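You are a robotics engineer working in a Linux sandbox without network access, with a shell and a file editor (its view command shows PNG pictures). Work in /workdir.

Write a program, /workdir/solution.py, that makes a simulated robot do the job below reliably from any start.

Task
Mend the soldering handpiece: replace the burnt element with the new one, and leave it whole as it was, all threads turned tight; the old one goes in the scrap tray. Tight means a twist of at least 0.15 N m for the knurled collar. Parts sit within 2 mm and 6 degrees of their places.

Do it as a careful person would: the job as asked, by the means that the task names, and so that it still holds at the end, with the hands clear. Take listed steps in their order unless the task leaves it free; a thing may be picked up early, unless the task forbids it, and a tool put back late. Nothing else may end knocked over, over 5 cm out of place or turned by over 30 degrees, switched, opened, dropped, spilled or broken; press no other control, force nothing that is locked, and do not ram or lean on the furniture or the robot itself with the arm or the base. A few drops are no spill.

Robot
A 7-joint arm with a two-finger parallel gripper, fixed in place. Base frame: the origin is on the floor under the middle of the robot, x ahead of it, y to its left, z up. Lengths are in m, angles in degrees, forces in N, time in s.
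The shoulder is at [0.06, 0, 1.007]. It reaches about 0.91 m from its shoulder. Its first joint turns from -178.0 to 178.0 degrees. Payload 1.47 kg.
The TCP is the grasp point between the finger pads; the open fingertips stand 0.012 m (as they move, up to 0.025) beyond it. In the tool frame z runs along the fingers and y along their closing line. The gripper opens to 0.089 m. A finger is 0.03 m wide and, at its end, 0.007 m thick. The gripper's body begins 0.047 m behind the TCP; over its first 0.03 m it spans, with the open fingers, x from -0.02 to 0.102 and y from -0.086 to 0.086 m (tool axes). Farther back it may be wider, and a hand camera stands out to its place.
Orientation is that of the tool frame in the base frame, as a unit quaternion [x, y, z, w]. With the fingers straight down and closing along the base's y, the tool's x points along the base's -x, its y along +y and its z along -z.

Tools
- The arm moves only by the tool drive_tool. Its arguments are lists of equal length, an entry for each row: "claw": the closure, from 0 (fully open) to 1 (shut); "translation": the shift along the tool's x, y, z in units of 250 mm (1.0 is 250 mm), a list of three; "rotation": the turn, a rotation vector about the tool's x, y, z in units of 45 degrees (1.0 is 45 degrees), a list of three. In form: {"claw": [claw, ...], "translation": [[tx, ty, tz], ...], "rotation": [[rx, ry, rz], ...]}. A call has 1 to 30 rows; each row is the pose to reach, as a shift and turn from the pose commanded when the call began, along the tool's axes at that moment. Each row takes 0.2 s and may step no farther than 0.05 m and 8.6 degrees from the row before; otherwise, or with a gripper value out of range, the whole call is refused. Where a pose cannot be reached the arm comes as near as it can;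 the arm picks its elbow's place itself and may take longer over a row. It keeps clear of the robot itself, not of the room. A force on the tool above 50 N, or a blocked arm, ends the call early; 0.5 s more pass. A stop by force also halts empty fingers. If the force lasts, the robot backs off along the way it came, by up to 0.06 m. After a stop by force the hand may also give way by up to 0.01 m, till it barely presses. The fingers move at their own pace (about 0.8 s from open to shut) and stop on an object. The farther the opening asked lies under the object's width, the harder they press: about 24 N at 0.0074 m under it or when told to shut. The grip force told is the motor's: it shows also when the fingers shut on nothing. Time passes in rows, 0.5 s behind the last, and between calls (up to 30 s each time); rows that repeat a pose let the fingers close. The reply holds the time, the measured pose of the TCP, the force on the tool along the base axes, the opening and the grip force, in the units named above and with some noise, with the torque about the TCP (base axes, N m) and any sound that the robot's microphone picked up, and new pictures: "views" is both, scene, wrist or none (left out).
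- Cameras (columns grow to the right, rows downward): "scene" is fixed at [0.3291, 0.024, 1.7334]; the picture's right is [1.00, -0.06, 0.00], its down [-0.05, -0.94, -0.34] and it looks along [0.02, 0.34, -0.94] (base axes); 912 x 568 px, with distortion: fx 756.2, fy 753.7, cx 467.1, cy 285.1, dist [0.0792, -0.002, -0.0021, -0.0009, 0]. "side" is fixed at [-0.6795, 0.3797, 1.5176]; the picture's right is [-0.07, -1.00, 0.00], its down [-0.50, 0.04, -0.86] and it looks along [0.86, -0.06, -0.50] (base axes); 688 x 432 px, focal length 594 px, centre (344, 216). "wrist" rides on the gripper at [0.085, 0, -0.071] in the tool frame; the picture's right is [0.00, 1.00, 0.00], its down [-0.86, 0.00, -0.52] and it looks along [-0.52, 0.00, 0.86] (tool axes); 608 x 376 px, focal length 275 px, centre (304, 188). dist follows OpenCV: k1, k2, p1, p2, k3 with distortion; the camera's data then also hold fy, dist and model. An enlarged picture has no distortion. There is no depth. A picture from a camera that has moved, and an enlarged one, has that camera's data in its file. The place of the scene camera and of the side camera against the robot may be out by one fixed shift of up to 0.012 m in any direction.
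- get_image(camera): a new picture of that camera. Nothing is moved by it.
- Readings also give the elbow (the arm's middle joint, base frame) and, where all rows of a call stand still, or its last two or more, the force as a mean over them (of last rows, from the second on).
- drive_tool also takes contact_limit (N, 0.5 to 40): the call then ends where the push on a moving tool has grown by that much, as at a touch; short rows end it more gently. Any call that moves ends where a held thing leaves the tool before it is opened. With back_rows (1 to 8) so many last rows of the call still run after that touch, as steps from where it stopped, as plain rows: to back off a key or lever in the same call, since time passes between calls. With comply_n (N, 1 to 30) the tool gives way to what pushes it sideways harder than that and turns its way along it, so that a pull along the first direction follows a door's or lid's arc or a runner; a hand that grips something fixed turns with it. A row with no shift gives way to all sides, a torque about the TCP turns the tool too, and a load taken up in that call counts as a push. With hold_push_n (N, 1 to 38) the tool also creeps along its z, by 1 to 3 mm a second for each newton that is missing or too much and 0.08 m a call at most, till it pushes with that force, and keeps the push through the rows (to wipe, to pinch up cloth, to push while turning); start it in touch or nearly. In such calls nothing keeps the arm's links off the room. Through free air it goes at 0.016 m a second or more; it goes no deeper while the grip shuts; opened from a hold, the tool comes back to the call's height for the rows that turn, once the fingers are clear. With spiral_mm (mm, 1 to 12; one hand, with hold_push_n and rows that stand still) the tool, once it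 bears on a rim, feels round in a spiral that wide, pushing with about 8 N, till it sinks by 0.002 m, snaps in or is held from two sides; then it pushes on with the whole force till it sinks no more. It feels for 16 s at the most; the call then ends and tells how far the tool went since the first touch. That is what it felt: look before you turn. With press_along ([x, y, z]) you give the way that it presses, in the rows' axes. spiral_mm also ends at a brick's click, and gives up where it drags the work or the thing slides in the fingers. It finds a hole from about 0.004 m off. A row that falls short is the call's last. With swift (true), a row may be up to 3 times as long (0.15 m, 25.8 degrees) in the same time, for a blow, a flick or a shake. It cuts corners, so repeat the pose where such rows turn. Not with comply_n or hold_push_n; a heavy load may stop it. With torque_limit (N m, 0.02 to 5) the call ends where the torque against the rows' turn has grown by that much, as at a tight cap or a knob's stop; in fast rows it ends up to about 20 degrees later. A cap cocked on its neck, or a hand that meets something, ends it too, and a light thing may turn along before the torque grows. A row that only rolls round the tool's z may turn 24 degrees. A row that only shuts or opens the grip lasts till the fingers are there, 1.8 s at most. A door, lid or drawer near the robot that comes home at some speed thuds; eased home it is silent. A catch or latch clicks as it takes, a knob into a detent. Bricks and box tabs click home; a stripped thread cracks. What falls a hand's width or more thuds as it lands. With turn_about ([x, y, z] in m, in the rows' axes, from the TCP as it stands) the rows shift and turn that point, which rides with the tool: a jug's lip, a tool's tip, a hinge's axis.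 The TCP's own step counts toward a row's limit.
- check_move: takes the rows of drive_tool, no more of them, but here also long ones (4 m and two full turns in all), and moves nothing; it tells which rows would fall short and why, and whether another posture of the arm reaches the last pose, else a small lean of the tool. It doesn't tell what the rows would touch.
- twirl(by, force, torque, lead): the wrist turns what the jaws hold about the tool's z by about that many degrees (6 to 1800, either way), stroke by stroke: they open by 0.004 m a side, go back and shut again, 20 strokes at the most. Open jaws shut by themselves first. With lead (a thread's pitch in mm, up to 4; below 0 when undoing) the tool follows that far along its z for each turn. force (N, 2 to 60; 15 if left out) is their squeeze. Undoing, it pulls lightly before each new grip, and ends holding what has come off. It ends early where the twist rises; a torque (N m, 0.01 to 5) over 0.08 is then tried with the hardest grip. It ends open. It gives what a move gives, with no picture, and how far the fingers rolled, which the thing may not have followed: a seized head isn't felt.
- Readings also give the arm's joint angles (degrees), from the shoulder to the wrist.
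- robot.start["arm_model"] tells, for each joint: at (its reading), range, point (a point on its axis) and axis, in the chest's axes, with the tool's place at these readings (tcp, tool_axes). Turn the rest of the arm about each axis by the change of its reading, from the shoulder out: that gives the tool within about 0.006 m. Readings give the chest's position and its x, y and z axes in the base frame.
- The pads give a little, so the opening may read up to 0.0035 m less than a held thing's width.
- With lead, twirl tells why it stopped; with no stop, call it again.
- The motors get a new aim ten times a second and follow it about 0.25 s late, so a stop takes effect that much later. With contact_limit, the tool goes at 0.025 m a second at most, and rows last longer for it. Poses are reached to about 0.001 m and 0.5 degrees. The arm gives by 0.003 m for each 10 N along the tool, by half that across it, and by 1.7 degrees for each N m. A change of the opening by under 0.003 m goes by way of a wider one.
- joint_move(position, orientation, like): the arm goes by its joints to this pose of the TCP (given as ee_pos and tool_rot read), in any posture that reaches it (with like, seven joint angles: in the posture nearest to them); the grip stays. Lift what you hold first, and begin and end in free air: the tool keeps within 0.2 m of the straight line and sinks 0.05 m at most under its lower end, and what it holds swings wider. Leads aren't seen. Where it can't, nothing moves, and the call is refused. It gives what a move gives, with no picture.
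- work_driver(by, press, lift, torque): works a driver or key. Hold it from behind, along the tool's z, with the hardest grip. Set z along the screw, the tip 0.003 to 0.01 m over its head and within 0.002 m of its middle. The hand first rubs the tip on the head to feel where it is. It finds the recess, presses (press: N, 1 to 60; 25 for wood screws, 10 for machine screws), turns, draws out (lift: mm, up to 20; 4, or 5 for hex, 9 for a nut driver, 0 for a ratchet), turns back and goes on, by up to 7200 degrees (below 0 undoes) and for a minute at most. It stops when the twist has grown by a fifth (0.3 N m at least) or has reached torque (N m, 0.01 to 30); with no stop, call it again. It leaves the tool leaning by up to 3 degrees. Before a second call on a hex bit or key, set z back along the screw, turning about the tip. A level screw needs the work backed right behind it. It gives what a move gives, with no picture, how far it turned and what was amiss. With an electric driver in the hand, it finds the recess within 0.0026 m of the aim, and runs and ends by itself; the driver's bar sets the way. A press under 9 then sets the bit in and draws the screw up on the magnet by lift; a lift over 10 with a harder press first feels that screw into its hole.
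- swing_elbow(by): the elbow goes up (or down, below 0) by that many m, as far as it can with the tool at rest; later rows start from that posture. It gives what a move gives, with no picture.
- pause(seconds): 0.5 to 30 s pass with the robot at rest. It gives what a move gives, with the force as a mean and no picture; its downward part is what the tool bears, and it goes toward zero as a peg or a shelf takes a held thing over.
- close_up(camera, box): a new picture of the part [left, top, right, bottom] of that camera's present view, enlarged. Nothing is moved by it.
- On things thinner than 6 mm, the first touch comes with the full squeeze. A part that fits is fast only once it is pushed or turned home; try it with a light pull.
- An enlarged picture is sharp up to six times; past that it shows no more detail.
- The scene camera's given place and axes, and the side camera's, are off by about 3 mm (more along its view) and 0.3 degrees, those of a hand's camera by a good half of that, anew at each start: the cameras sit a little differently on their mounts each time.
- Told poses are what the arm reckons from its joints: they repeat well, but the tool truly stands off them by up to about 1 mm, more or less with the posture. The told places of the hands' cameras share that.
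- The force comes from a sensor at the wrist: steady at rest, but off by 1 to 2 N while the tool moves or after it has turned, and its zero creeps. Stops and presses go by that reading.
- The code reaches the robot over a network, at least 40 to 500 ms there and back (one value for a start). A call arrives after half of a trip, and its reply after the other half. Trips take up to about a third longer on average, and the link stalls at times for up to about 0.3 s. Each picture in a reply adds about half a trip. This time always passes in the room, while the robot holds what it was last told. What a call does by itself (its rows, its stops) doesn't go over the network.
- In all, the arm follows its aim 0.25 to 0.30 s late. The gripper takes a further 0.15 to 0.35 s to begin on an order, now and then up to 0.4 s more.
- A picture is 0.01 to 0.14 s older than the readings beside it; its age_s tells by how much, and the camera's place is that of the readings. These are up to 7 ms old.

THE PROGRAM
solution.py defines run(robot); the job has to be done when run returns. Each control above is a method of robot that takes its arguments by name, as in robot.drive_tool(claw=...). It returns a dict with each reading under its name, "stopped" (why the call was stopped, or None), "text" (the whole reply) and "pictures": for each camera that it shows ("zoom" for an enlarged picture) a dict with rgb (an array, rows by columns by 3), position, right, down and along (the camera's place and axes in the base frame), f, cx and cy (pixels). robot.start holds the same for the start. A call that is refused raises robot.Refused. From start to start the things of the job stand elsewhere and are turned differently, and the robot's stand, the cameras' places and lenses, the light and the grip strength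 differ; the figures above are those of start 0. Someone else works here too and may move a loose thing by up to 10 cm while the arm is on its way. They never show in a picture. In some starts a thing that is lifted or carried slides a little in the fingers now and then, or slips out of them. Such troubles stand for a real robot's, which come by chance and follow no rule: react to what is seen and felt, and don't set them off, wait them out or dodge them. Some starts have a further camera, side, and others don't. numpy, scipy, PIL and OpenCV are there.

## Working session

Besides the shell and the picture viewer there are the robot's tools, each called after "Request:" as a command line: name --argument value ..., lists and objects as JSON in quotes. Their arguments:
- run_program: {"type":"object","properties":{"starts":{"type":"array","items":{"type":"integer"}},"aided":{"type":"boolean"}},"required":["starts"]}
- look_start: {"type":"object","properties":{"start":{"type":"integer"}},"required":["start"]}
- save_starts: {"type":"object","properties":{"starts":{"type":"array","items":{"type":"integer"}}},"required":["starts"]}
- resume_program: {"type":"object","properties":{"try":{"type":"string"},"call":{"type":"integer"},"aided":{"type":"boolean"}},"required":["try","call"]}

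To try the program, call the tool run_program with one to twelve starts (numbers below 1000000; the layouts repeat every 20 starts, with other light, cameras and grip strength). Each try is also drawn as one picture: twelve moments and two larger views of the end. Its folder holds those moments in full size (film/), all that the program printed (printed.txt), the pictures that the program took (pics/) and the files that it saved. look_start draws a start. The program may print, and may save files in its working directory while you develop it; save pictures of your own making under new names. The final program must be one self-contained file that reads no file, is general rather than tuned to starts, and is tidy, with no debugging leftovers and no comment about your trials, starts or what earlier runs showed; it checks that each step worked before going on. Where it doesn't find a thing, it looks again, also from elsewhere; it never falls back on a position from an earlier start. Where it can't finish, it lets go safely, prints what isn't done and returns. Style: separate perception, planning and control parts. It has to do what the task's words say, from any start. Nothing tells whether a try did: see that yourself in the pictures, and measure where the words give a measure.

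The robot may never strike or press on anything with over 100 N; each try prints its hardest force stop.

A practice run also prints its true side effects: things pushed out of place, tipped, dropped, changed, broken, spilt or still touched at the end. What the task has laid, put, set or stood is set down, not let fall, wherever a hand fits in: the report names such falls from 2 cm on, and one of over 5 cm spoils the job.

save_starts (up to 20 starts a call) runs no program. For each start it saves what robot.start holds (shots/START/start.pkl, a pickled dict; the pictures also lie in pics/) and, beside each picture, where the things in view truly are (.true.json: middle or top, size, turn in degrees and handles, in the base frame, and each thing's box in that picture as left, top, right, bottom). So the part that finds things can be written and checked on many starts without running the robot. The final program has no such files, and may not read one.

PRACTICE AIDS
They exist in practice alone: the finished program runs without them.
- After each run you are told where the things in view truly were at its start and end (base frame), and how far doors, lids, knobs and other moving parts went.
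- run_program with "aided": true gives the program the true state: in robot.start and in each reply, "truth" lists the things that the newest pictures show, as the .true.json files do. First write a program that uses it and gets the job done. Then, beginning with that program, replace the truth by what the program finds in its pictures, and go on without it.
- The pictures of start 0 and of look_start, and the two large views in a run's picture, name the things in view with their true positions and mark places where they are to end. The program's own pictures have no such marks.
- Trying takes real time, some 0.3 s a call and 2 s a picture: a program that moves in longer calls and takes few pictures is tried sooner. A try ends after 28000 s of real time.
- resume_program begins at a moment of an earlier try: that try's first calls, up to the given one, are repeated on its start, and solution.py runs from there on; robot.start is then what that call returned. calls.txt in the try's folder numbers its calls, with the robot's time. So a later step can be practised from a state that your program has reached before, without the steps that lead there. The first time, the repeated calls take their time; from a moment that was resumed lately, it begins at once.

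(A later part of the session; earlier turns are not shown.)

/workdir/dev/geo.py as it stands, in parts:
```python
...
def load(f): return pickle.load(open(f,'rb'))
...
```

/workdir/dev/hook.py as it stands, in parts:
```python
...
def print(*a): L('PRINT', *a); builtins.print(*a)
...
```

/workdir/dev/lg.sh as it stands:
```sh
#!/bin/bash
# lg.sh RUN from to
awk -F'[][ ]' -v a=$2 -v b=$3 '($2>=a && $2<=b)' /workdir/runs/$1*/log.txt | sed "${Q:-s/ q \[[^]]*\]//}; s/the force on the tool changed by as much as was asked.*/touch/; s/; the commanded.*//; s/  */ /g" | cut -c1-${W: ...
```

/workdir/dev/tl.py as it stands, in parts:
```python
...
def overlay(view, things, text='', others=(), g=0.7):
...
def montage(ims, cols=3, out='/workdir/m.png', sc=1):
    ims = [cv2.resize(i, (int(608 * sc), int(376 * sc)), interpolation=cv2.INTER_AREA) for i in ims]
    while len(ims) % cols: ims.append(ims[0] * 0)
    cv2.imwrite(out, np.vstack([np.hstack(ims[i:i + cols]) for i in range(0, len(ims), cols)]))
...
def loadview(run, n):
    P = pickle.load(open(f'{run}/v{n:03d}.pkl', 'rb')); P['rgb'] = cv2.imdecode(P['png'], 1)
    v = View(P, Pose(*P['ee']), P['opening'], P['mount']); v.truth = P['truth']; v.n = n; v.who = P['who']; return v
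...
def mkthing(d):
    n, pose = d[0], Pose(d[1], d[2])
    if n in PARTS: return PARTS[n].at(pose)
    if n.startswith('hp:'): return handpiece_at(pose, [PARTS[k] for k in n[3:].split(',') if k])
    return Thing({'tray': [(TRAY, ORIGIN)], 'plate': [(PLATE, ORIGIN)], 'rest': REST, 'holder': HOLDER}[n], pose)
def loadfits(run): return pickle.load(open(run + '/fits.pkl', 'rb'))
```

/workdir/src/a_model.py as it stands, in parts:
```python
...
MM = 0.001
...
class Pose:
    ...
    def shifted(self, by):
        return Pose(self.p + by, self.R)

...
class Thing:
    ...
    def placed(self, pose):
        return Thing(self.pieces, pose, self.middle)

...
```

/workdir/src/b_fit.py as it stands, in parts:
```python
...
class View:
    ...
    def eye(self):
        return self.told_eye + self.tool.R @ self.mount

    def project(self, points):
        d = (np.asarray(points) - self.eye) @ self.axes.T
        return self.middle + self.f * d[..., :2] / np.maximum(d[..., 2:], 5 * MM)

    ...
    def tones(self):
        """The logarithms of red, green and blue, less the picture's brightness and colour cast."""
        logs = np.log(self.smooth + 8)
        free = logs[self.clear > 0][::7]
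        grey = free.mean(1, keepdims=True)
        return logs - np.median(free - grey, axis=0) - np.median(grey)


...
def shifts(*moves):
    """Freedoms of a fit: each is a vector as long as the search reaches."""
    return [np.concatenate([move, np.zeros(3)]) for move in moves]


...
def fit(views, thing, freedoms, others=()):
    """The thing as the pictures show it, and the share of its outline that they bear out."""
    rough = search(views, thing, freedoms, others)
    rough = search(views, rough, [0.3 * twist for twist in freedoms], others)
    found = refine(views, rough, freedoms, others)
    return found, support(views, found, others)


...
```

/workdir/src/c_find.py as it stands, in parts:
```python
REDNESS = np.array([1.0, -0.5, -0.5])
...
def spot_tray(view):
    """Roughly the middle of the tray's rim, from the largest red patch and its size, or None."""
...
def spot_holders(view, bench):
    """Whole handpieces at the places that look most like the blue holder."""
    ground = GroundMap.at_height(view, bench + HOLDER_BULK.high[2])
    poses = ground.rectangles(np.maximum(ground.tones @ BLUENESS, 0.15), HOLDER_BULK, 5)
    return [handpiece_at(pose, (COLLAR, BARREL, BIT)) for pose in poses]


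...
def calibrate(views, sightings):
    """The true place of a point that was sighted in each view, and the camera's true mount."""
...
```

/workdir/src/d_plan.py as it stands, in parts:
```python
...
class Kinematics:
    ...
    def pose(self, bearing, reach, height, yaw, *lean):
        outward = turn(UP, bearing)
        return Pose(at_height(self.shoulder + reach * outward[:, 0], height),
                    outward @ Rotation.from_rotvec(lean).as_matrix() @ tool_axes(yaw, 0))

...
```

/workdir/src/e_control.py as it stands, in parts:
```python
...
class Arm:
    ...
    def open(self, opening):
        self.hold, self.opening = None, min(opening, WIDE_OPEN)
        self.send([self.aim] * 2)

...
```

```bash
cd /workdir && Q='s/x^//' W=230 dev/lg.sh 015_start35 0 8 | head -30; echo; Q='s/x^//' W=230 dev/lg.sh 015_start24 0 30 | head -70
```

```text
[2 4s] look_down<search_handpiece 30 tip [ 500.3 56.3 1116.7] F [-2.4, -2.7, 2.1] Mz 0.05 w 0.0888 q [ 149 -88 -26 95 -89 149 -176] out of reach, approached as far as the arm can: row 14 (row 14: joint 7 at its end (1 is at the sh
[3 5s] look_down<search_handpiece 9 tip [ 500.4 55.8 1116.8] F [-2.2, -2.5, 1.9] Mz 0.04 w 0.0888 q [ 149 -88 -26 95 -89 149 -176] out of reach, approached as far as the arm can: row 1 (row 1: joint 7 at its end (1 is at the shoul
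[3 5s] PRINT Trouble: the arm fell short of its aim.
[3 5s] >> free_hand
[4 6s] look_down<search_handpiece 29 tip [ 499.6 57.2 1116.8] F [-2.3, -2.4, 1.8] Mz 0.05 w 0.0888 q [ 149 -88 -26 95 -89 149 -175] out of reach, approached as far as the arm can: row 2 (row 2: joint 7 at its end (1 is at the shou
[4 6s] PRINT Trouble: the arm fell short of its aim.
[4 6s] >> free_hand
[5 7s] look_down<search_handpiece 29 tip [ 499.6 57.1 1116.9] F [-2.3, -2.4, 1.7] Mz 0.05 w 0.0888 q [ 149 -88 -26 95 -89 149 -175] out of reach, approached as far as the arm can: row 2 (row 2: joint 7 at its end (1 is at the shou
[5 7s] PRINT Trouble: the arm fell short of its aim.
[5 7s] >> free_hand
[6 8s] look_down<search_handpiece 29 tip [ 499.6 57.1 1116.9] F [-2.3, -2.3, 1.7] Mz 0.05 w 0.0888 q [ 149 -88 -26 95 -89 149 -175] out of reach, approached as far as the arm can: row 2 (row 2: joint 7 at its end (1 is at the shou
[6 8s] PRINT Trouble: the arm fell short of its aim.
[6 8s] >> free_hand
[7 9s] look_down<search_handpiece 29 tip [ 499.6 57.1 1116.9] F [-2.3, -2.4, 1.8] Mz 0.04 w 0.0888 q [ 149 -88 -26 95 -89 149 -175] out of reach, approached as far as the arm can: row 2 (row 2: joint 7 at its end (1 is at the shou
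[7 9s] PRINT Trouble: the arm fell short of its aim.
[7 9s] >> free_hand
[8 11s] look_down<search_handpiece 29 tip [ 499.6 57.1 1116.9] F [-2.3, -2.4, 1.7] Mz 0.04 w 0.0888 q [ 149 -88 -26 95 -89 149 -175] out of reach, approached as far as the arm can: row 2 (row 2: joint 7 at its end (1 is at the sho
[8 11s] PRINT Trouble: the arm fell short of its aim.
[8 11s] >> free_hand

[2 6s] look_down<search_handpiece 25 tip [ 345.4 318.2 1126.3] F [0.3, 0.1, 0.2] Mz 0.02 w 0.0888 q [ 55 -35 -5 130 -4 55 3] 
[3 6s] FIT#0 find_tray<search_handpiece tray [2] share 0.92 at [410.73 362.99 736.4 ] moved [-0.55 -1.47 9.12] 1.2deg tilt 0.0 0.1s
[4 11s] look_down<search_handpiece 7 tip [ 344.9 199. 1125.4] F [0.4, 0.1, 0.6] Mz 0.01 w 0.0888 q [ 45 -51 -6 139 -8 62 7] 
[6 13s] look_down<search_handpiece 7 tip [ 239.8 298. 1125.5] F [-0.1, -0.1, 0.4] Mz 0.0 w 0.0888 q [ 60 -50 0 138 -1 62 1] 
[7 13s] FIT#1 search_handpiece<survey hp:soldering bit,barrel,collar [3, 4] share 0.57 at [516.55 487.77 724.3 ] moved [-12.67 -12.63 -12.1 ] 0.0deg tilt 0.0 0.5s
[8 18s] travel<measure_handpiece 16 tip [488.6 458.3 947. ] F [0.6, 0.0, 0.5] Mz 0.03 w 0.0888 q [ 52 15 -5 104 2 40 -1] 
[9 18s] FIT#2 measure_handpiece<survey hp:burnt element,soldering bit,barrel,collar [5] share 0.26 at [509.02 481.13 719.54] moved [-7.53 -6.65 -4.76] 0.0deg tilt 0.0 0.7s
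[10 24s] travel<measure_handpiece 17 tip [534.7 459.3 950.4] F [0.1, 0.1, 0.2] Mz 0.01 w 0.0888 q [ 34 38 8 64 11 76 -85] 
[11 24s] FIT#3 measure_handpiece<survey hp:burnt element,soldering bit,barrel,collar [6] share 0.38 at [512.79 492.84 710.89] moved [ -3.76 5.07 -13.4 ] 0.0deg tilt 0.0 0.8s
[12 29s] travel<measure_handpiece 15 tip [488.4 491.6 952.5] F [0.2, -0.5, -0.2] Mz 0.02 w 0.0888 q [ 52 27 6 85 -29 61 -102] 
[13 29s] FIT#4 measure_handpiece<survey hp:burnt element,soldering bit,barrel,collar [7] share 0.29 at [517.74 490.03 731.28] moved [1.19 2.25 6.99] 0.0deg tilt 0.0 0.5s
[14 36s] travel<measure_handpiece 30 tip [487.2 502.5 950.1] F [0.7, 0.0, 0.3] Mz -0.01 w 0.0888 q [ 67 37 -18 68 -5 73 56] 
[15 39s] travel<measure_handpiece 8 tip [487.2 503.6 950.5] F [0.8, -0.1, 0.2] Mz -0.01 w 0.0888 q [ 68 40 -22 64 -1 76 80] 
[16 39s] FIT#5 measure_handpiece<survey hp:burnt element,soldering bit,barrel,collar [8] share 0.38 at [522.66 483.91 714.2 ] moved [ 6.12 -3.86 -10.09] 0.0deg tilt 0.0 0.7s
[17 44s] travel<measure_handpiece 15 tip [522.2 460.6 952.5] F [0.7, 0.2, 0.4] Mz 0.07 w 0.0888 q [ 53 28 -21 85 37 63 98] 
[18 44s] FIT#6 measure_handpiece<survey hp:burnt element,soldering bit,barrel,collar [9] share 0.27 at [522.74 487.03 731.73] moved [ 6.2 -0.74 7.44] 0.0deg tilt 0.0 0.5s
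[18 44s] PRINT Trouble: the handpiece did not show from close by.
[18 44s] >> free_hand
[19 46s] open<free_hand 2 tip [522.2 460.6 952.4] F [0.7, 0.1, 0.2] Mz 0.06 w 0.0888 q [ 53 28 -21 85 37 63 98] 
[20 48s] go<rise 6 tip [ 522.4 460.4 1001.6] F [1.0, 0.1, 0.1] Mz 0.07 w 0.0888 q [ 53 27 -22 79 35 70 101] 
[21 54s] look_down<search_handpiece 25 tip [ 344.7 319.4 1125.6] F [0.5, 0.3, 0.4] Mz 0.02 w 0.0888 q [ 67 -35 -13 129 -13 56 10] 
[22 54s] FIT#7 find_tray<search_handpiece tray [10] share 0.92 at [410.83 362.78 736.26] moved [-0.07 -0.93 8.06] 1.2deg tilt 0.0 0.2s
[23 58s] look_down<search_handpiece 7 tip [ 345.6 199. 1125.8] F [0.4, 0.2, 0.5] Mz 0.01 w 0.0888 q [ 57 -52 -12 138 -17 65 15] 
[25 61s] look_down<search_handpiece 7 tip [ 239.7 297.8 1126. ] F [0.4, -0.1, 0.6] Mz 0.03 w 0.0888 q [ 70 -51 -7 138 -9 63 8] 
[26 61s] FIT#8 search_handpiece<survey hp:soldering bit,barrel,collar [11, 12] share 0.56 at [517.1 488.37 722.67] moved [-11.72 -11.25 -13.59] 0.0deg tilt 0.0 0.7s
[27 66s] travel<measure_handpiece 17 tip [489.4 459.5 945.7] F [0.3, 0.0, 0.5] Mz 0.02 w 0.0888 q [ 66 16 -21 104 9 41 -6] 
[28 66s] FIT#9 measure_handpiece<survey hp:burnt element,soldering bit,barrel,collar [13] share 0.33 at [513.52 485.26 712.36] moved [ -3.58 -3.11 -10.31] 0.0deg tilt 0.0 0.6s
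[29 71s] travel<measure_handpiece 17 tip [535.1 460. 948.7] F [0.0, 0.1, 0.3] Mz 0.01 w 0.0888 q [ 40 38 -3 64 18 77 -88] 
[30 71s] FIT#10 measure_handpiece<survey hp:burnt element,soldering bit,barrel,collar [14] share 0.32 at [512.53 492.51 715.8 ] moved [-4.57 4.14 -6.87] 0.0deg tilt 0.0 1.0s
```

```bash
cd /workdir && Q='s/x^//' W=230 dev/lg.sh 015_start24 100 122 | grep -v FIT | head -40
```

```text
[101 254s] travel<overviews 11 tip [303.3 256.3 997.4] F [0.3, 0.0, 0.2] Mz 0.03 w 0.0888 q [ 86 -58 -36 152 -34 56 9] 
[103 257s] travel<overviews 9 tip [425.3 340.3 997.5] F [0.1, 0.2, 0.3] Mz 0.01 w 0.0888 q [107 -30 -61 130 -27 43 -2] 
[105 276s] travel<examine 17 tip [148.6 489.2 886.7] F [0.9, 0.1, 0.0] Mz 0.0 w 0.0888 q [117 21 -41 104 10 70 -27] 
[107 282s] travel<examine 21 tip [157.2 485.4 886. ] F [0.9, 0.1, -0.1] Mz 0.02 w 0.0888 q [126 18 -57 112 28 64 56] 
[108 282s] >> bring collar peg
[108 282s] >> unscrew_collar
[109 286s] open<reach_collar 2 tip [157.2 485.5 886. ] F [0.9, 0.1, 0.0] Mz 0.02 w 0.0413 q [126 18 -57 112 28 64 56] 
[110 291s] travel<approach 21 tip [285.8 442.4 963.3] F [0.0, -0.1, 0.3] Mz 0.02 w 0.0413 q [114 -26 -54 144 -40 21 20] 
[112 293s] feel<approach 1 tip [286.7 442.5 962.3] F [0.1, 0.0, 0.0] Mz 0.01 w 0.0413 q [114 -26 -54 144 -40 21 20] 
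[113 294s] go<reach_down 3 tip [286.7 442.5 962.3] F [0.0, 0.1, 0.1] Mz -0.01 w 0.0413 q [114 -26 -54 144 -40 21 20] 
[114 301s] feel<reach_down 29 tip [286.9 442.4 850.1] F [-0.1, 0.0, 0.2] Mz -0.01 w 0.0413 q [ 157 -6 -100 152 -20 -7 5] 
[115 302s] open<grip 2 tip [286.7 442.2 850.1] F [-1.4, -0.5, 1.4] Mz 0.01 w 0.028 q [ 158 -6 -101 152 -19 -7 5] 
[116 306s] unscrew_collar<bring 19 tip [286.1 442. 850.4] F [-2.4, 1.8, 0.0] Mz 0.01 w 0.0275 q [175 -75 -93 93 -40 89 -95] out of reach, approached as far as the arm can: row 16 (row 16: joint 1 at its end (1 is at the shoulder);
[117 308s] follows_pull<unscrew_collar 2 tip [286.1 442. 850.4] F [-2.7, 3.1, -3.1] Mz -0.05 w 0.0275 q [175 -75 -93 93 -40 89 -95] 
[118 310s] open<release 2 tip [286.1 442. 850.4] F [-0.5, -0.2, -0.1] Mz -0.02 w 0.0416 q [175 -75 -93 93 -40 89 -95] 
[119 314s] unscrew_collar<bring 20 tip [286.7 442.2 850.3] F [0.0, -0.2, 0.2] Mz 0.01 w 0.0416 q [ 176 -2 -115 142 -74 13 90] 
[119 314s] PRINT Trouble: the arm fell short of its aim.
[119 314s] >> free_hand
[120 316s] open<free_hand 2 tip [286.8 442.1 850.3] F [0.0, 0.2, 0.0] Mz -0.01 w 0.0488 q [ 176 -2 -115 142 -74 13 90] 
[121 320s] go<rise 14 tip [ 286.5 441.2 1020.4] F [0.4, 0.0, 0.0] Mz 0.03 w 0.0488 q [132 -35 -52 133 -62 55 69] 
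[121 320s] >> resurvey
[122 323s] travel<overviews 9 tip [259.8 391.5 996.9] F [0.2, 0.1, -0.1] Mz 0.01 w 0.0488 q [131 -52 -54 139 -56 61 41] 
```

```bash
cd /workdir && python3 - <<'E'
import pickle,numpy as np,json,glob
for i in range(20):
    s=pickle.load(open(f'shots/{i}/start.pkl','rb'))
    T={}
    for f in glob.glob(f'shots/{i}/**/*.true.json',recursive=True):
        j=json.load(open(f)); j=j if isinstance(j,list) else j.get('things',j)
        for t in j: T[t['name']]=t
    g=lambda k:[np.round(t.get('centre',t.get('top',[0,0,0])),2)[:2].tolist() for n,t in T.items() if k in n][:1]
    print(i,s['ee_pos'],np.round(s['tool_rot'],2),np.round(s['joint angles']).astype(int),g('collar'),g('tray'),g('rest'), s['chest position'][2])
E
grep -n "joint" runs/015_start35/calls.txt | head -3; head -c 600 runs/015_start35/calls.txt; grep -m1 "joint 7" runs/015_start35/log.txt | cut -c1-400
```

```text
0 [0.1476, 0.4091, 1.13] [ 0.  1.  0. -0.] [  77  -10    1  101    0   89 -102] [[0.43, 0.37]] [] [[0.3, 0.45]] 1.0069
1 [0.381, 0.2628, 1.1511] [ 0.  1.  0. -0.] [  40  -10   -1   97    0   93 -140] [[0.43, 0.44]] [[0.46, 0.3]] [] 1.0069
2 [0.2066, 0.351, 1.165] [0. 1. 0. 0.] [  66  -16    1  101    0   95 -113] [[0.46, 0.48]] [] [] 1.0071
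3 [0.3768, 0.1068, 1.0989] [0. 1. 0. 0.] [  68  -36  -34  120  -19   90 -141] [[0.46, 0.55]] [] [] 1.0072
4 [0.3482, 0.2238, 1.1154] [0. 1. 0. 0.] [  47  -21   -7  114   -2   88 -140] [[0.29, 0.44]] [[0.41, 0.36]] [] 1.0071
5 [0.3746, 0.133, 1.0966] [-0.  1.  0.  0.] [  74  -35  -36  120  -19   90 -137] [[0.36, 0.51]] [] [] 1.0069
6 [0.244, 0.2839, 1.0936] [0. 1. 0. 0.] [  57  -27    0  122    0   85 -123] [[0.39, 0.55]] [] [] 1.0071
7 [0.2468, 0.3522, 1.152] [-0.  1. -0.  0.] [  61  -13    1  100    0   93 -118] [[0.43, 0.44]] [] [[0.28, 0.5]] 1.007
8 [0.4125, 0.0907, 1.1385] [0. 1. 0. 0.] [  88  -38  -47  107  -27  100 -138] [[0.36, 0.44]] [[0.42, 0.29]] [] 1.0068
9 [0.3111, 0.3428, 1.1623] [0. 1. 0. 0.] [  52   -8    1   93    0   95 -126] [[0.43, 0.37]] [[0.34, 0.31]] [[0.26, 0.42]] 1.0069
10 [0.4269, 0.2851, 1.1374] [0. 1. 0. 0.] [  37   -1    1   90    0   91 -142] [[0.36, 0.37]] [[0.41, 0.25]] [] 1.0069
11 [0.1063, 0.4501, 1.1484] [0. 1. 0. 0.] [ 81  -3   3  90   0  92 -96] [[0.43, 0.44]] [] [[0.29, 0.46]] 1.007
12 [0.385, 0.0696, 1.1635] [-0.  1.  0. -0.] [  81  -40  -40  107  -26  104 -139] [[0.43, 0.51]] [] [] 1.0071
13 [-0.0002, 0.5085, 1.1091] [0. 1. 0. 0.] [ 96   8   1  84   0  88 -83] [[0.39, 0.48]] [] [] 1.007
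14 [0.3521, 0.0947, 1.1375] [0. 1. 0. 0.] [  69  -40  -31  116  -19   98 -139] [[0.36, 0.51]] [] [] 1.0067
15 [0.4462, 0.2459, 1.0722] [ 0.  1. -0.  0.] [  33   -4   -1  104    0   80 -147] [[0.5, 0.44]] [[0.58, 0.38]] [[0.42, 0.49]] 1.007
16 [0.0638, 0.4926, 1.1522] [-0.  1.  0.  0.] [ 96   6  -7  80   1  95 -91] [[0.36, 0.51]] [] [[0.19, 0.56]] 1.007
17 [0.1691, 0.4657, 1.1226] [0. 1. 0. 0.] [  76    1    1   90    0   89 -103] [[0.39, 0.41]] [] [[0.24, 0.46]] 1.0072
18 [0.248, 0.3733, 1.1575] [-0.  1.  0.  0.] [  62   -9    1   95    0   94 -117] [[0.32, 0.48]] [[0.34, 0.33]] [[0.2, 0.54]] 1.007
19 [0.2504, 0.4619, 1.0861] [0. 1. 0. 0.] [  67    4    0   92    0   83 -112] [[0.29, 0.44]] [[0.18, 0.36]] [[0.11, 0.51]] 1.0071
1 0.2 s get_image
2 3.9 s drive_tool
3 4.8 s drive_tool
4 6.0 s drive_tool
5 7.1 s drive_tool
6 8.3 s drive_tool
7 9.4 s drive_tool
8 10.6 s drive_tool
9 11.7 s drive_tool
10 12.9 s drive_tool
[2 4s]    look_down<search_handpiece 30 tip [ 500.3   56.3 1116.7] F [-2.4, -2.7, 2.1] Mz 0.05 w 0.0888 q [ 149  -88  -26   95  -89  149 -176]  out of reach, approached as far as the arm can: row 14 (row 14: joint 7 at its end (1 is at the shoulder); short by 0.013 m and 8.0 degrees)
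```

View /workdir/start0/pics/000_side.png

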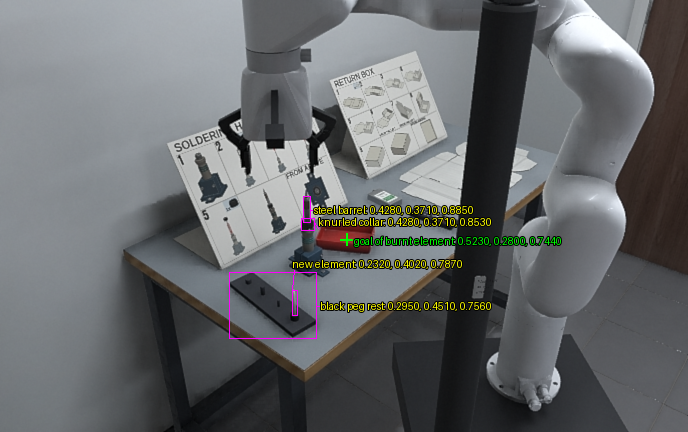

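```bash
cd /workdir && ls runs/015_start35 runs/015_start35/film | head -40; python3 - <<'E'
import pickle
s=pickle.load(open(f'/workdir/shots/3/start.pkl','rb'))
print({k:v for k,v in s.items() if k not in('pictures',)})
E
```

```text
runs/015_start35:
calls.txt
film
film.png
fits.pkl
log.txt
pics
printed.txt
solution.py
v001.pkl

runs/015_start35/film:
00_0s.png
01_0s.png
02_6s.png
03_6s.png
04_6s.png
05_6s.png
06_12s.png
07_12s.png
08_12s.png
09_12s.png
10_13s.png
11_13s.png
{'stopped': None, 'text': 'time_s: 0.0\nee_pos: [0.3768, 0.1068, 1.0989]\ntool_rot: [0.0, 1.0, 0.0, 0.0]\ncontact_force: [0.0, 0.0, 0.0]\nmoment: [0.0, 0.0, 0.0]\nwidth: 0.0887\nfinger_force: 0.3\njoint angles: [68.5, -36.0, -34.3, 120.4, -19.4, 90.5, -140.7]\nelbow: [0.037, -0.1381, 1.2699]\nchest position: [0.0, 0.0001, 1.0072]\nchest axes: [[1.0, 0.0, 0.0], [0.0, 1.0, 0.0], [0.0, 0.0, 1.0]]', 'time_s': 0.0, 'ee_pos': [0.3768, 0.1068, 1.0989], 'tool_rot': [0.0, 1.0, 0.0, 0.0], 'contact_force': [0.0, 0.0, 0.0], 'moment': [0.0, 0.0, 0.0], 'width': 0.0887, 'finger_force': 0.3, 'joint angles': [68.5, -36.0, -34.3, 120.4, -19.4, 90.5, -140.7], 'elbow': [0.037, -0.1381, 1.2699], 'chest position': [0.0, 0.0001, 1.0072], 'chest axes': [[1.0, 0.0, 0.0], [0.0, 1.0, 0.0], [0.0, 0.0, 1.0]], 'arm_model': {'at': [68.46, -35.97, -34.35, 120.42, -19.39, 90.45, -140.67], 'range': [[-175.0, 175.0], [-116.0, 118.0], [-175.0, 175.0], [-3.0, 181.0], [-175.0, 175.0], [-95.0, 178.0], [-175.0, 175.0]], 'point': [[0.06, 0.0, 0.0], [0.06, 0.0, 0.0], [-0.0032, -0.1601, 0.2371], [0.0372, -0.1383, 0.2626], [0.3179, 0.0586, 0.3386], [0.3179, 0.0586, 0.3386], [0.3768, 0.1067, 0.2416]], 'axis': [[0.0, 0.0, 1.0], [-0.9301, 0.3672, 0.0], [-0.2157, -0.5463, 0.8094], [-0.6003, 0.7279, 0.3314], [0.7734, 0.6339, 0.0083], [-0.6339,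 0.7734, -0.0006], [0.0007, -0.0002, -1.0]], 'slides': [False, False, False, False, False, False, False], 'tcp': [0.3769, 0.1067, 0.0918], 'tool_axes': [[-1.0, -0.0002, -0.0007], [-0.0002, 1.0, -0.0002], [0.0007, -0.0002, -1.0]]}}
```

```bash
cd /workdir && cat > dev/u1.py <<'E'
exec(open('/workdir/dev/tl.py').read())
run='/workdir/runs/015_start35'
v=loadview(run,1); print(v.tool.p, spot_tray(v))
red=((v.tones@REDNESS>0.5)*255).astype(np.uint8)
montage([overlay(v,[]),cv2.cvtColor(red,cv2.COLOR_GRAY2BGR),cv2.imread(run+'/film/00_0s.png'),cv2.imread(run+'/film/11_13s.png')],2)
E
python3 dev/u1.py
```

```text
[ 0.46 -0.02  1.14] [0.56 0.35 0.79]
```

View /workdir/m.png

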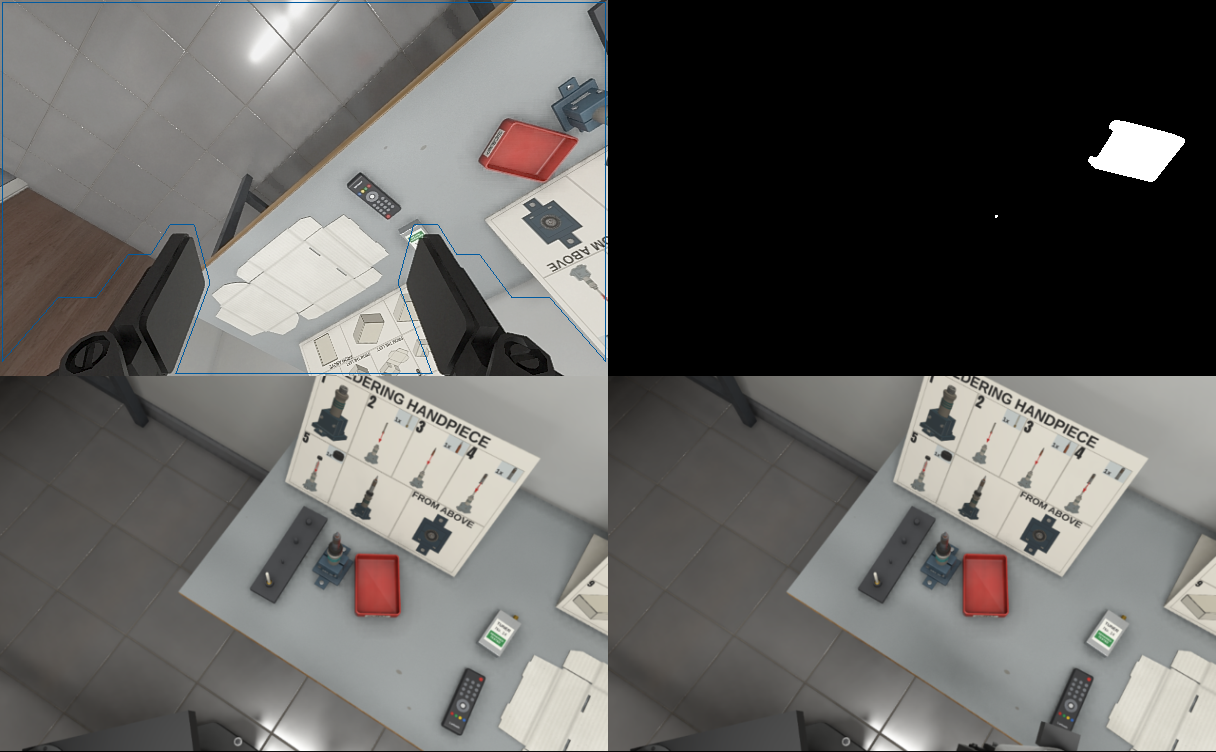

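```bash
cd /workdir && grep -h "FIT.*search_handpiece<survey" runs/015_*/log.txt runs/014_*/log.txt | cut -c1-170 | sed 's/search_handpiece<survey hp:soldering bit,barrel,collar//'; cat > dev/u2.py <<'E'
exec(open('/workdir/dev/tl.py').read())
ims=[]
for r in ('015_start24','015_start26'):
    run='/workdir/runs/'+r; F=loadfits(run)
    v=loadview(run,2); g=spot_holders(v,0.74); ims.append(overlay(v,g,r))
    for i,t in enumerate(g): cv2.putText(ims[-1],str(i),tuple(v.project(t.pose.p).astype(int)),0,.7,(0,255,255),2)
    for n in F[1]['views']: ims.append(overlay(loadview(run,n),[mkthing(F[1]['found'])]))
montage(ims,3)
E
python3 dev/u2.py
```

```text
[7 13s] FIT#1  [3, 4] share 0.57 at [516.55 487.77 724.3 ] moved [-12.67 -12.63 -12.1 ] 0.0deg tilt 0.0  0.5s
[26 61s] FIT#8  [11, 12] share 0.56 at [517.1  488.37 722.67] moved [-11.72 -11.25 -13.59] 0.0deg tilt 0.0  0.7s
[45 109s] FIT#15  [19, 20] share 0.57 at [516.51 487.83 724.06] moved [-12.51 -11.58 -12.33] 0.0deg tilt 0.0  0.6s
[64 157s] FIT#22  [27, 28] share 0.54 at [517.6  488.36 721.29] moved [-11.86 -12.15 -14.77] 0.0deg tilt 0.0  1.0s
[83 206s] FIT#29  [35, 36] share 0.81 at [285.81 442.82 736.61] moved [ 0.59 -0.14  0.37] 0.0deg tilt 0.0  1.3s
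[7 15s] FIT#1  [3, 4] share 0.00 at [682.08 599.75 691.66] moved [0. 0. 0.] 0.0deg tilt 0.0  0.1s
[11 21s] FIT#2  [5, 6] share 0.52 at [393.11 552.63 717.15] moved [ 7.02 -9.12 25.49] 0.0deg tilt 0.0  1.0s
[7 12s] FIT#1  [3, 4] share 0.78 at [423.83 371.35 742.85] moved [-1.17 -0.25  8.47] 0.0deg tilt 0.0  1.1s
[7 12s] FIT#1  [3, 4] share 0.79 at [357.07 372.29 738.06] moved [4.42 3.92 5.44] 0.0deg tilt 0.0  0.8s
[7 13s] FIT#1  [3, 4] share 0.75 at [357.53 515.39 740.79] moved [ 1.62  4.49 -3.23] 0.0deg tilt 0.0  0.9s
[9 20s] FIT#1  [4, 5] share 0.00 at [456.58 787.5  734.31] moved [0. 0. 0.] 0.0deg tilt 0.0  0.1s
[13 26s] FIT#2  [6, 7] share 0.84 at [284.59 440.34 740.09] moved [-5.99 -1.16  5.78] 0.0deg tilt 0.0  1.3s
[7 14s] FIT#1  [3, 4] share 0.00 at [698.05 350.4  740.27] moved [0. 0. 0.] 0.0deg tilt 0.0  0.1s
[11 18s] FIT#2  [5, 6] share 0.80 at [427.36 372.55 739.28] moved [ 1.31  2.15 -1.  ] 0.0deg tilt 0.0  0.9s
[7 13s] FIT#1  [3, 4] share 0.00 at [683.75 605.9  738.27] moved [0. 0. 0.] 0.0deg tilt 0.0  0.1s
[11 18s] FIT#2  [5, 6] share 0.82 at [461.18 546.76 739.69] moved [1.43 2.86 1.42] 0.0deg tilt 0.0  0.9s
```

View /workdir/m.png

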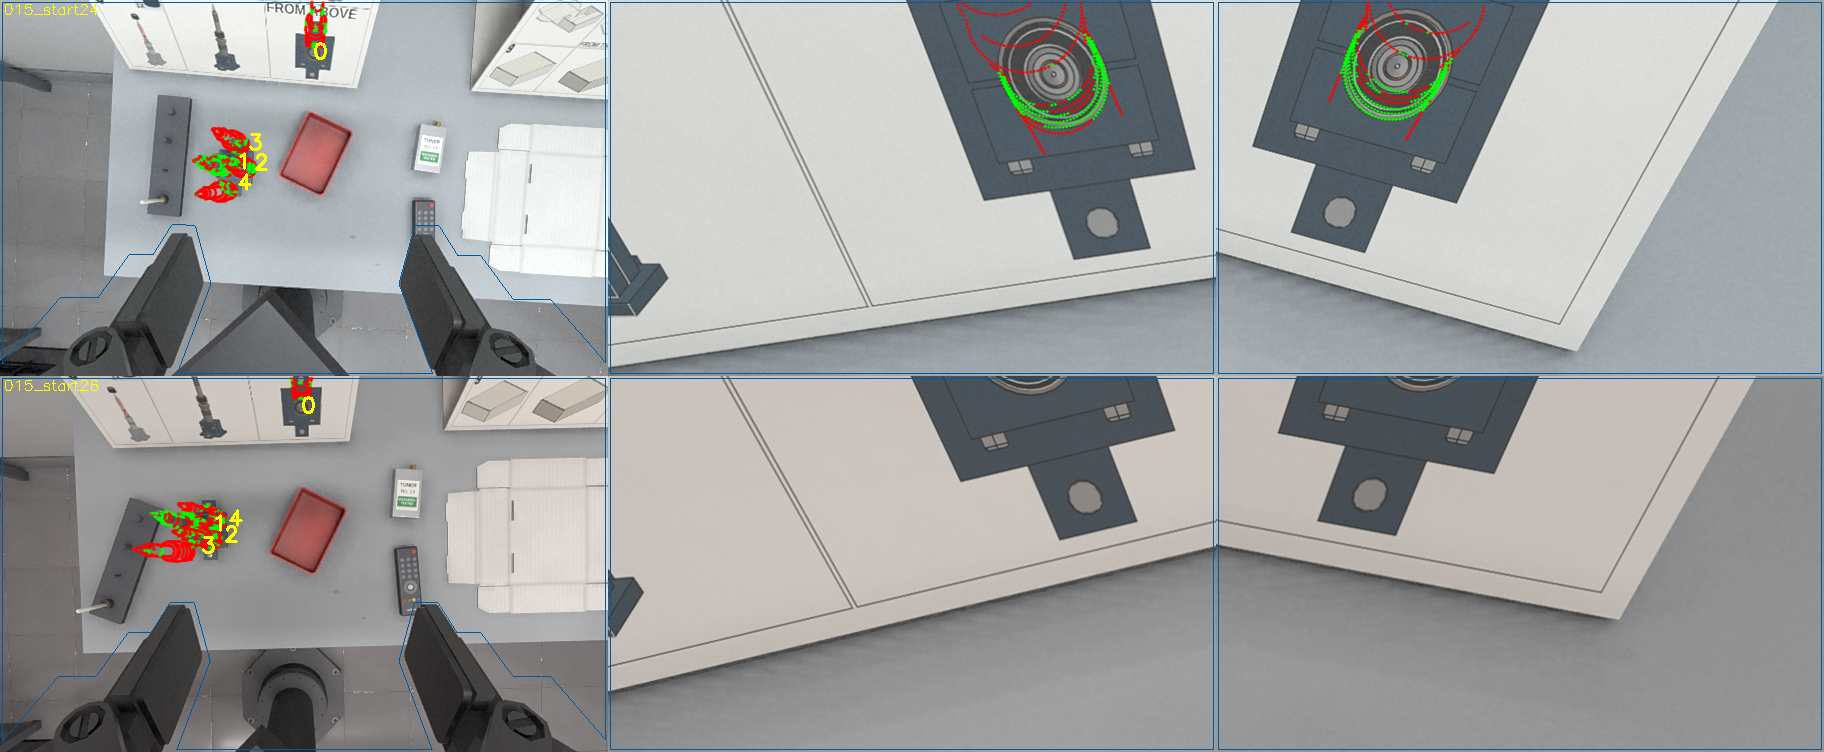

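```bash
cd /workdir && grep -h "FIT.*measure_handpiece\|CAL\|resid\|find_tray<search" runs/015_start26/log.txt | sed 's/measure_handpiece<survey hp:burnt element,soldering bit,barrel,collar//' | cut -c1-170;  grep -h "CAL\|find_tray<search" runs/01[45]_*/log.txt | cut -c1-150; grep -h "resid" runs/015_start{29,30}/log.txt
```

```text
[3 7s] FIT#0 find_tray<search_handpiece tray [2] share 0.90 at [509.48 428.06 691.66] moved [ -3.48   5.32 -41.43] 0.2deg tilt 0.0  0.1s
[13 26s] FIT#3  [7] share 0.87 at [393.53 550.89 735.81] moved [ 0.42 -1.74 18.66] 0.0deg tilt 0.0  0.7s
[15 32s] FIT#4  [8] share 0.74 at [390.6  549.84 734.82] moved [-2.51 -2.79 17.67] 0.0deg tilt 0.0  0.9s
[17 37s] FIT#5  [9] share 0.72 at [395.42 548.1  735.08] moved [ 2.32 -4.52 17.93] 0.0deg tilt 0.0  0.5s
[20 48s] FIT#6  [10] share 0.83 at [394.25 548.55 736.1 ] moved [ 1.15 -4.07 18.95] 0.0deg tilt 0.0  1.0s
[22 54s] FIT#7  [11] share 0.81 at [392.92 549.52 737.58] moved [-0.19 -3.11 20.43] 0.0deg tilt 0.0  0.4s
[22 54s] CAL [392.46 548.64 853.55] mount [-0.55  0.52 -5.72]
[22 54s]    resid [ 0.27 -0.11  0.54]
[22 54s]    resid [ 0.01 -0.51  1.26]
[22 54s]    resid [-0.23 -0.31  1.41]
[22 54s]    resid [0.12 0.23 0.13]
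[22 54s]    resid [-0.25  0.48 -1.88]
[3 6s] FIT#0 find_tray<search_handpiece tray [2] share 0.92 at [521.75 281.92 740.27] moved [-0.42 -0.57  4.09] 0.7deg tilt 0.0  0.1s
[22 47s] CAL [428.88 371.01 852.89] mount [-0.21  1.38 -0.04]
[3 6s] FIT#0 find_tray<search_handpiece tray [2] share 0.94 at [565.19 479.49 738.27] moved [-0.73 -0.62  3.46] 0.5deg tilt 0.0  0.1s
[22 46s] CAL [463.69 547.62 852.21] mount [ 1.64  0.83 -0.22]
[3 6s] FIT#0 find_tray<search_handpiece tray [2] share 0.92 at [410.73 362.99 736.4 ] moved [-0.55 -1.47  9.12] 1.2deg tilt 0.0  0.1s
[22 54s] FIT#7 find_tray<search_handpiece tray [10] share 0.92 at [410.83 362.78 736.26] moved [-0.07 -0.93  8.06] 1.2deg tilt 0.0  0.2s
[41 102s] FIT#14 find_tray<search_handpiece tray [18] share 0.93 at [410.7  362.94 736.4 ] moved [-0.37 -0.54  8.52] 1.3deg tilt 0.0  0.2s
[60 150s] FIT#21 find_tray<search_handpiece tray [26] share 0.94 at [410.89 362.93 736.05] moved [-0.65 -1.64  8.55] 1.2deg tilt 0.0  0.1s
[79 199s] FIT#28 find_tray<search_handpiece tray [34] share 0.92 at [410.94 362.96 736.24] moved [-0.35 -0.11  8.3 ] 1.1deg tilt 0.0  0.1s
[94 237s] CAL [286.38 442.44 852.86] mount [ 2.08  0.66 -3.24]
[3 7s] FIT#0 find_tray<search_handpiece tray [2] share 0.90 at [509.48 428.06 691.66] moved [ -3.48   5.32 -41.43] 0.2deg tilt 0.0  0.1s
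[22 54s] CAL [392.46 548.64 853.55] mount [-0.55  0.52 -5.72]
[3 6s] FIT#0 find_tray<search_handpiece tray [2] share 0.92 at [340.31 307.63 734.38] moved [-0.92  1.72 -2.67] 0.5deg tilt 0.0  0.2s
[18 39s] CAL [427.7  370.89 852.49] mount [0.59 1.49 2.01]
[3 6s] FIT#0 find_tray<search_handpiece tray [2] share 0.95 at [406.37 248.38 732.62] moved [ 1.49  1.78 -2.02] 0.9deg tilt 0.0  0.1s
[18 39s] CAL [356.07 371.78 852.4 ] mount [-0.18 -0.14 -0.76]
[3 6s] FIT#0 find_tray<search_handpiece tray [2] share 0.92 at [371.3  345.25 744.02] moved [-0.63 -1.69 11.15] 1.0deg tilt 0.0  0.1s
[18 42s] CAL [356.72 512.83 852.67] mount [-1.6   0.21  1.52]
[5 12s] FIT#0 find_tray<search_handpiece tray [3] share 0.92 at [178.72 356.79 734.31] moved [ 10.24  -9.22 -16.2 ] 3.5deg tilt 0.0  0.1s
[24 53s] CAL [286.14 441.45 852.36] mount [ 1.54  1.07 -0.6 ]
[18 39s]    resid [-0.06  0.49 -2.63]
[18 39s]    resid [-0.04  0.16 -0.63]
[18 39s]    resid [ 0.05 -0.41  1.65]
[18 39s]    resid [-0.05 -0.01 -0.13]
[18 39s]    resid [ 0.02 -0.44  1.42]
[18 39s]    resid [-0.21  0.26 -1.06]
[18 39s]    resid [ 0.16  0.26 -1.31]
[18 39s]    resid [-0.05 -0.37  1.54]
[18 39s]    resid [ 0.03 -0.07 -0.18]
[18 39s]    resid [ 0.07 -0.37  1.23]
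```

```bash
cd /workdir && cat > dev/u3.py <<'E'
exec(open('/workdir/dev/tl.py').read())
for run in sorted(glob.glob('/workdir/runs/01[45]_*')):
    F=[f for f in loadfits(run) if f['who'].startswith('measure_hand')][-5:]
    if not F: continue
    views=[loadview(run,f['views'][0]) for f in F]; found=[mkthing(f['found']) for f in F]
    print(run[-11:])
    for k in range(3):
        c,m=calibrate(views,[t.centre for t in found]); 
        res=np.array([(t.centre + v.tool.R @ (m - v.mount) - c) @ v.axes.T * 1000 for v,t in zip(views,found)])
        print('  ',c*1000,m*1000,'rms',np.sqrt((res**2).mean(0)), k and np.round(sh,2))
        g=found[0].placed(found[0].pose.shifted(c-found[0].centre))
        for v in views: v.mount=m
        found,sh=zip(*[fit([v],g,shifts(*np.eye(3)*4*MM)) for v in views])
E
python3 dev/u3.py; W=210 dev/lg.sh 015_start26 205 240 | sed 's/TRUTH//; s/at \[[^]]*\]//' | grep -v "find_\|free_fit"
```

```text
/014_start0
   [428.88 371.01 852.89] [-0.21  1.38 -0.04] rms [0.3  0.32 1.4 ] 0
   [428.88 371.01 852.89] [-0.21  1.38 -0.04] rms [0.3  0.32 1.39] [0.92 0.93 0.8  0.96 0.82]
   [428.88 371.01 852.89] [-0.21  1.38 -0.04] rms [0.3  0.32 1.39] [0.92 0.94 0.8  0.96 0.82]
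014_start23
   [463.69 547.62 852.21] [ 1.64  0.83 -0.22] rms [0.09 0.33 1.52] 0
   [463.69 547.62 852.22] [ 1.64  0.84 -0.23] rms [0.09 0.34 1.53] [0.92 0.88 0.81 0.96 0.82]
   [463.69 547.62 852.22] [ 1.64  0.84 -0.23] rms [0.09 0.33 1.53] [0.92 0.88 0.81 0.96 0.82]
015_start24
   [286.38 442.44 852.86] [ 2.08  0.66 -3.24] rms [0.06 0.38 1.56] 0
   [286.38 442.44 852.86] [ 2.09  0.66 -3.25] rms [0.06 0.38 1.55] [0.94 0.95 0.79 0.95 0.83]
   [286.38 442.44 852.86] [ 2.09  0.66 -3.27] rms [0.06 0.37 1.54] [0.94 0.95 0.79 0.95 0.82]
015_start26
   [392.46 548.64 853.55] [-0.55  0.52 -5.72] rms [0.2  0.36 1.22] 0
   [392.49 548.63 853.11] [-1.63  0.56 -1.98] rms [0.2  0.27 1.14] [0.94 0.95 0.81 0.9  0.81]
   [392.49 548.63 853.11] [-1.63  0.56 -1.99] rms [0.2  0.27 1.13] [0.94 0.95 0.81 0.9  0.81]
015_start29
   [427.7  370.89 852.49] [0.59 1.49 2.01] rms [0.05 0.35 1.55] 0
   [427.7  370.89 852.49] [0.59 1.49 2.02] rms [0.05 0.35 1.54] [0.88 0.92 0.74 0.92 0.79]
   [427.7  370.89 852.49] [0.59 1.49 2.02] rms [0.05 0.36 1.56] [0.88 0.92 0.74 0.92 0.79]
015_start30
   [356.07 371.78 852.4 ] [-0.18 -0.14 -0.76] rms [0.12 0.29 1.16] 0
   [356.07 371.78 852.4 ] [-0.18 -0.14 -0.77] rms [0.12 0.29 1.16] [0.95 0.94 0.84 0.95 0.83]
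   [356.08 371.78 852.41] [-0.17 -0.14 -0.78] rms [0.13 0.29 1.15] [0.95 0.94 0.84 0.94 0.83]
015_start34
   [356.72 512.83 852.67] [-1.6   0.21  1.52] rms [0.07 0.42 1.71] 0
   [356.72 512.83 852.67] [-1.6   0.21  1.53] rms [0.07 0.42 1.71] [0.93 0.92 0.8  0.95 0.81]
   [356.72 512.83 852.67] [-1.6   0.21  1.52] rms [0.07 0.42 1.7 ] [0.93 0.92 0.8  0.95 0.81]
015_start39
   [286.14 441.45 852.36] [ 1.54  1.07 -0.6 ] rms [0.14 0.33 1.48] 0
   [286.14 441.45 852.35] [ 1.55  1.07 -0.62] rms [0.14 0.32 1.43] [0.95 0.95 0.83 0.95 0.85]
   [286.14 441.45 852.35] [ 1.55  1.07 -0.62] rms [0.14 0.32 1.44] [0.95 0.95 0.83 0.95 0.85]
[205 590s] lift<bring 7 tip [392.5 547.2 923.5] F [-0.3, 0.2, -0.2] Mz -0.01 w 0.0139 
[206 593s] lift<bring 7 tip [391.2 548.5 929.9] F [0.0, 0.2, -0.2] Mz 0.0 w 0.0139 
[207 595s] lift<bring 7 tip [391.8 549.3 937.8] F [0.1, -0.6, -0.5] Mz 0.0 w 0.0139 
[208 597s] lift<bring 7 tip [393. 548.8 944.2] F [-1.0, -0.6, -0.4] Mz 0.01 w 0.0139 
[209 600s] lift<bring 7 tip [393.3 547.9 951.1] F [0.0, 0.2, -0.2] Mz 0.0 w 0.0139 
[210 602s] lift<bring 7 tip [391.3 547.2 959. ] F [0.1, 0.1, -0.7] Mz 0.0 w 0.0139 
[211 604s] lift<bring 7 tip [391.4 549.1 965.5] F [-0.2, 0.0, -0.5] Mz 0.0 w 0.0139 
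[212 607s] lift<bring 7 tip [392.5 549.9 972.3] F [0.1, -0.1, -0.8] Mz 0.01 w 0.0139 
[213 609s] lift<bring 7 tip [393.5 548. 979.1] F [0.1, 0.0, -0.1] Mz -0.01 w 0.0139 
[214 612s] lift<bring 7 tip [392.8 547. 986.5] F [-0.2, 0.1, -0.4] Mz 0.0 w 0.0139 
[215 613s] lift<bring 1 tip [393.7 547. 987.1] F [0.1, -0.1, -0.4] Mz 0.01 w 0.0139 
[216 613s] FIT#72 bit_came_along<lift new element [39] share 0.71  moved [ 0.4 1.9 -0. ] 4.9deg tilt 4.9  err [216.86 -34.46 89.55] tilt 0 0.2s
[216 613s] FIT#73 bit_came_along<lift soldering bit [39] share 0.90  moved [-0.59 -0.76 -0. ] 0.5deg tilt 0.5  err [-0.13 -0.12 1.55] tilt 0 0.1s
[216 613s] >> place barrel peg
[217 613s] FIT#74 sight_hold<place barrel [40] share 0.77  moved [-0.13 -0.53 -0.01] 0.0deg tilt 0.6  err [-0.34 -0.46 14.15] tilt 0 0.1s
[217 613s] FIT#75 sight_hold<place barrel [40] share 0.92  moved [1.03 1.26 4.08] 1.0deg tilt 0.4  err [ 0.82 1.33 18.23] tilt 0 0.1s
[217 613s] FIT#76 sight_hold<place barrel [40] share 0.92  moved [1.03 1.26 4.07] 1.0deg tilt 0.4  err [ 0.82 1.33 18.22] tilt 0 0.1s
[218 620s] travel<approach 21 tip [272. 625.7 877.5] F [0.2, -0.2, -0.4] Mz 0.01 w 0.0139 
[220 624s] feel<approach 13 tip [272.2 625.1 825.4] F [-0.1, -0.1, -0.1] Mz 0.01 w 0.0139 
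[221 624s] FIT#77 sight_hold<lower barrel [42] share 0.80  moved [ 0.21 -0.28 0. ] 0.0deg tilt 0.2  err [ 0.21 1.21 18.46] tilt 0 0.1s
[221 624s] FIT#78 sight_hold<lower barrel [42] share 0.80  moved [ 0.26 -0.18 0.26] 0.3deg tilt 0.5  err [ 0.26 1.31 18.72] tilt 0 0.1s
[221 624s] FIT#79 sight_hold<lower barrel [42] share 0.80  moved [ 0.27 -0.18 0.27] 0.3deg tilt 0.5  err [ 0.27 1.32 18.73] tilt 0 0.1s
[223 624s] FIT#80 sight_peg<lower rest [43, 44] share 0.83  moved [1.44 0.01 0. ] 0.1deg tilt 0.0 0.6s
[224 629s] go<insert 3 tip [273.4 625.5 811.2] F [0.0, 0.0, -0.4] Mz 0.0 w 0.0139 
[225 632s] feel<insert 15 tip [273.9 625.7 789.6] F [0.2, 0.0, 0.5] Mz 0.01 w 0.0139 stopped in row 13: touch
[226 634s] feel<insert 5 tip [273.5 625.7 789.5] F [0.3, 0.0, 0.2] Mz 0.0 w 0.0137 stopped in row 3: touch
[227 642s] feel_for_hole<insert 10 tip [265.6 626.9 789.7] F [0.5, -1.6, 4.0] Mz 0.0 w 0.0137 
[228 644s] feel<insert 5 tip [265.6 626.8 789.7] F [0.5, 0.2, 0.8] Mz 0.01 w 0.0137 stopped in row 3: touch
[229 661s] feel_for_hole<insert 10 tip [265. 629.3 789.4] F [-1.2, -2.1, 3.8] Mz 0.01 w 0.0137 
[230 663s] feel<insert 4 tip [265.7 629.3 789.5] F [0.0, -2.2, 2.1] Mz 0.0 w 0.0137 stopped in row 3: touch
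[231 680s] feel_for_hole<insert 10 tip [258.9 633.5 789.5] F [2.1, -4.4, 5.8] Mz -0.01 w 0.0132 
[232 682s] feel<insert 5 tip [258.7 633.2 789.5] F [-0.3, 0.2, 1.7] Mz 0.0 w 0.0132 stopped in row 3: touch
[233 700s] feel_for_hole<insert 10 tip [259.3 635.2 789.4] F [-1.4, 2.3, 1.9] Mz 0.01 w 0.0132 
[234 701s] feel<insert 4 tip [259.2 634.1 789.5] F [-1.6, 0.6, 1.2] Mz 0.02 w 0.0132 stopped in row 3: touch
[235 719s] feel_for_hole<insert 10 tip [257.8 636.4 789.3] F [-0.7, -4.3, 4.8] Mz -0.02 w 0.0132 
[236 722s] feel<insert 10 tip [257.6 638.2 823.8] F [0.1, -0.2, -0.5] Mz 0.0 w 0.0132 
[236 722s] >> resurvey
[237 726s] travel<overviews 18 tip [363.1 500.9 995.7] F [-0.4, -0.1, -0.3] Mz -0.03 w 0.0132 
[239 731s] travel<overviews 14 tip [232.7 613.5 997.5] F [0.0, 0.1, -0.2] Mz -0.01 w 0.0132 
```

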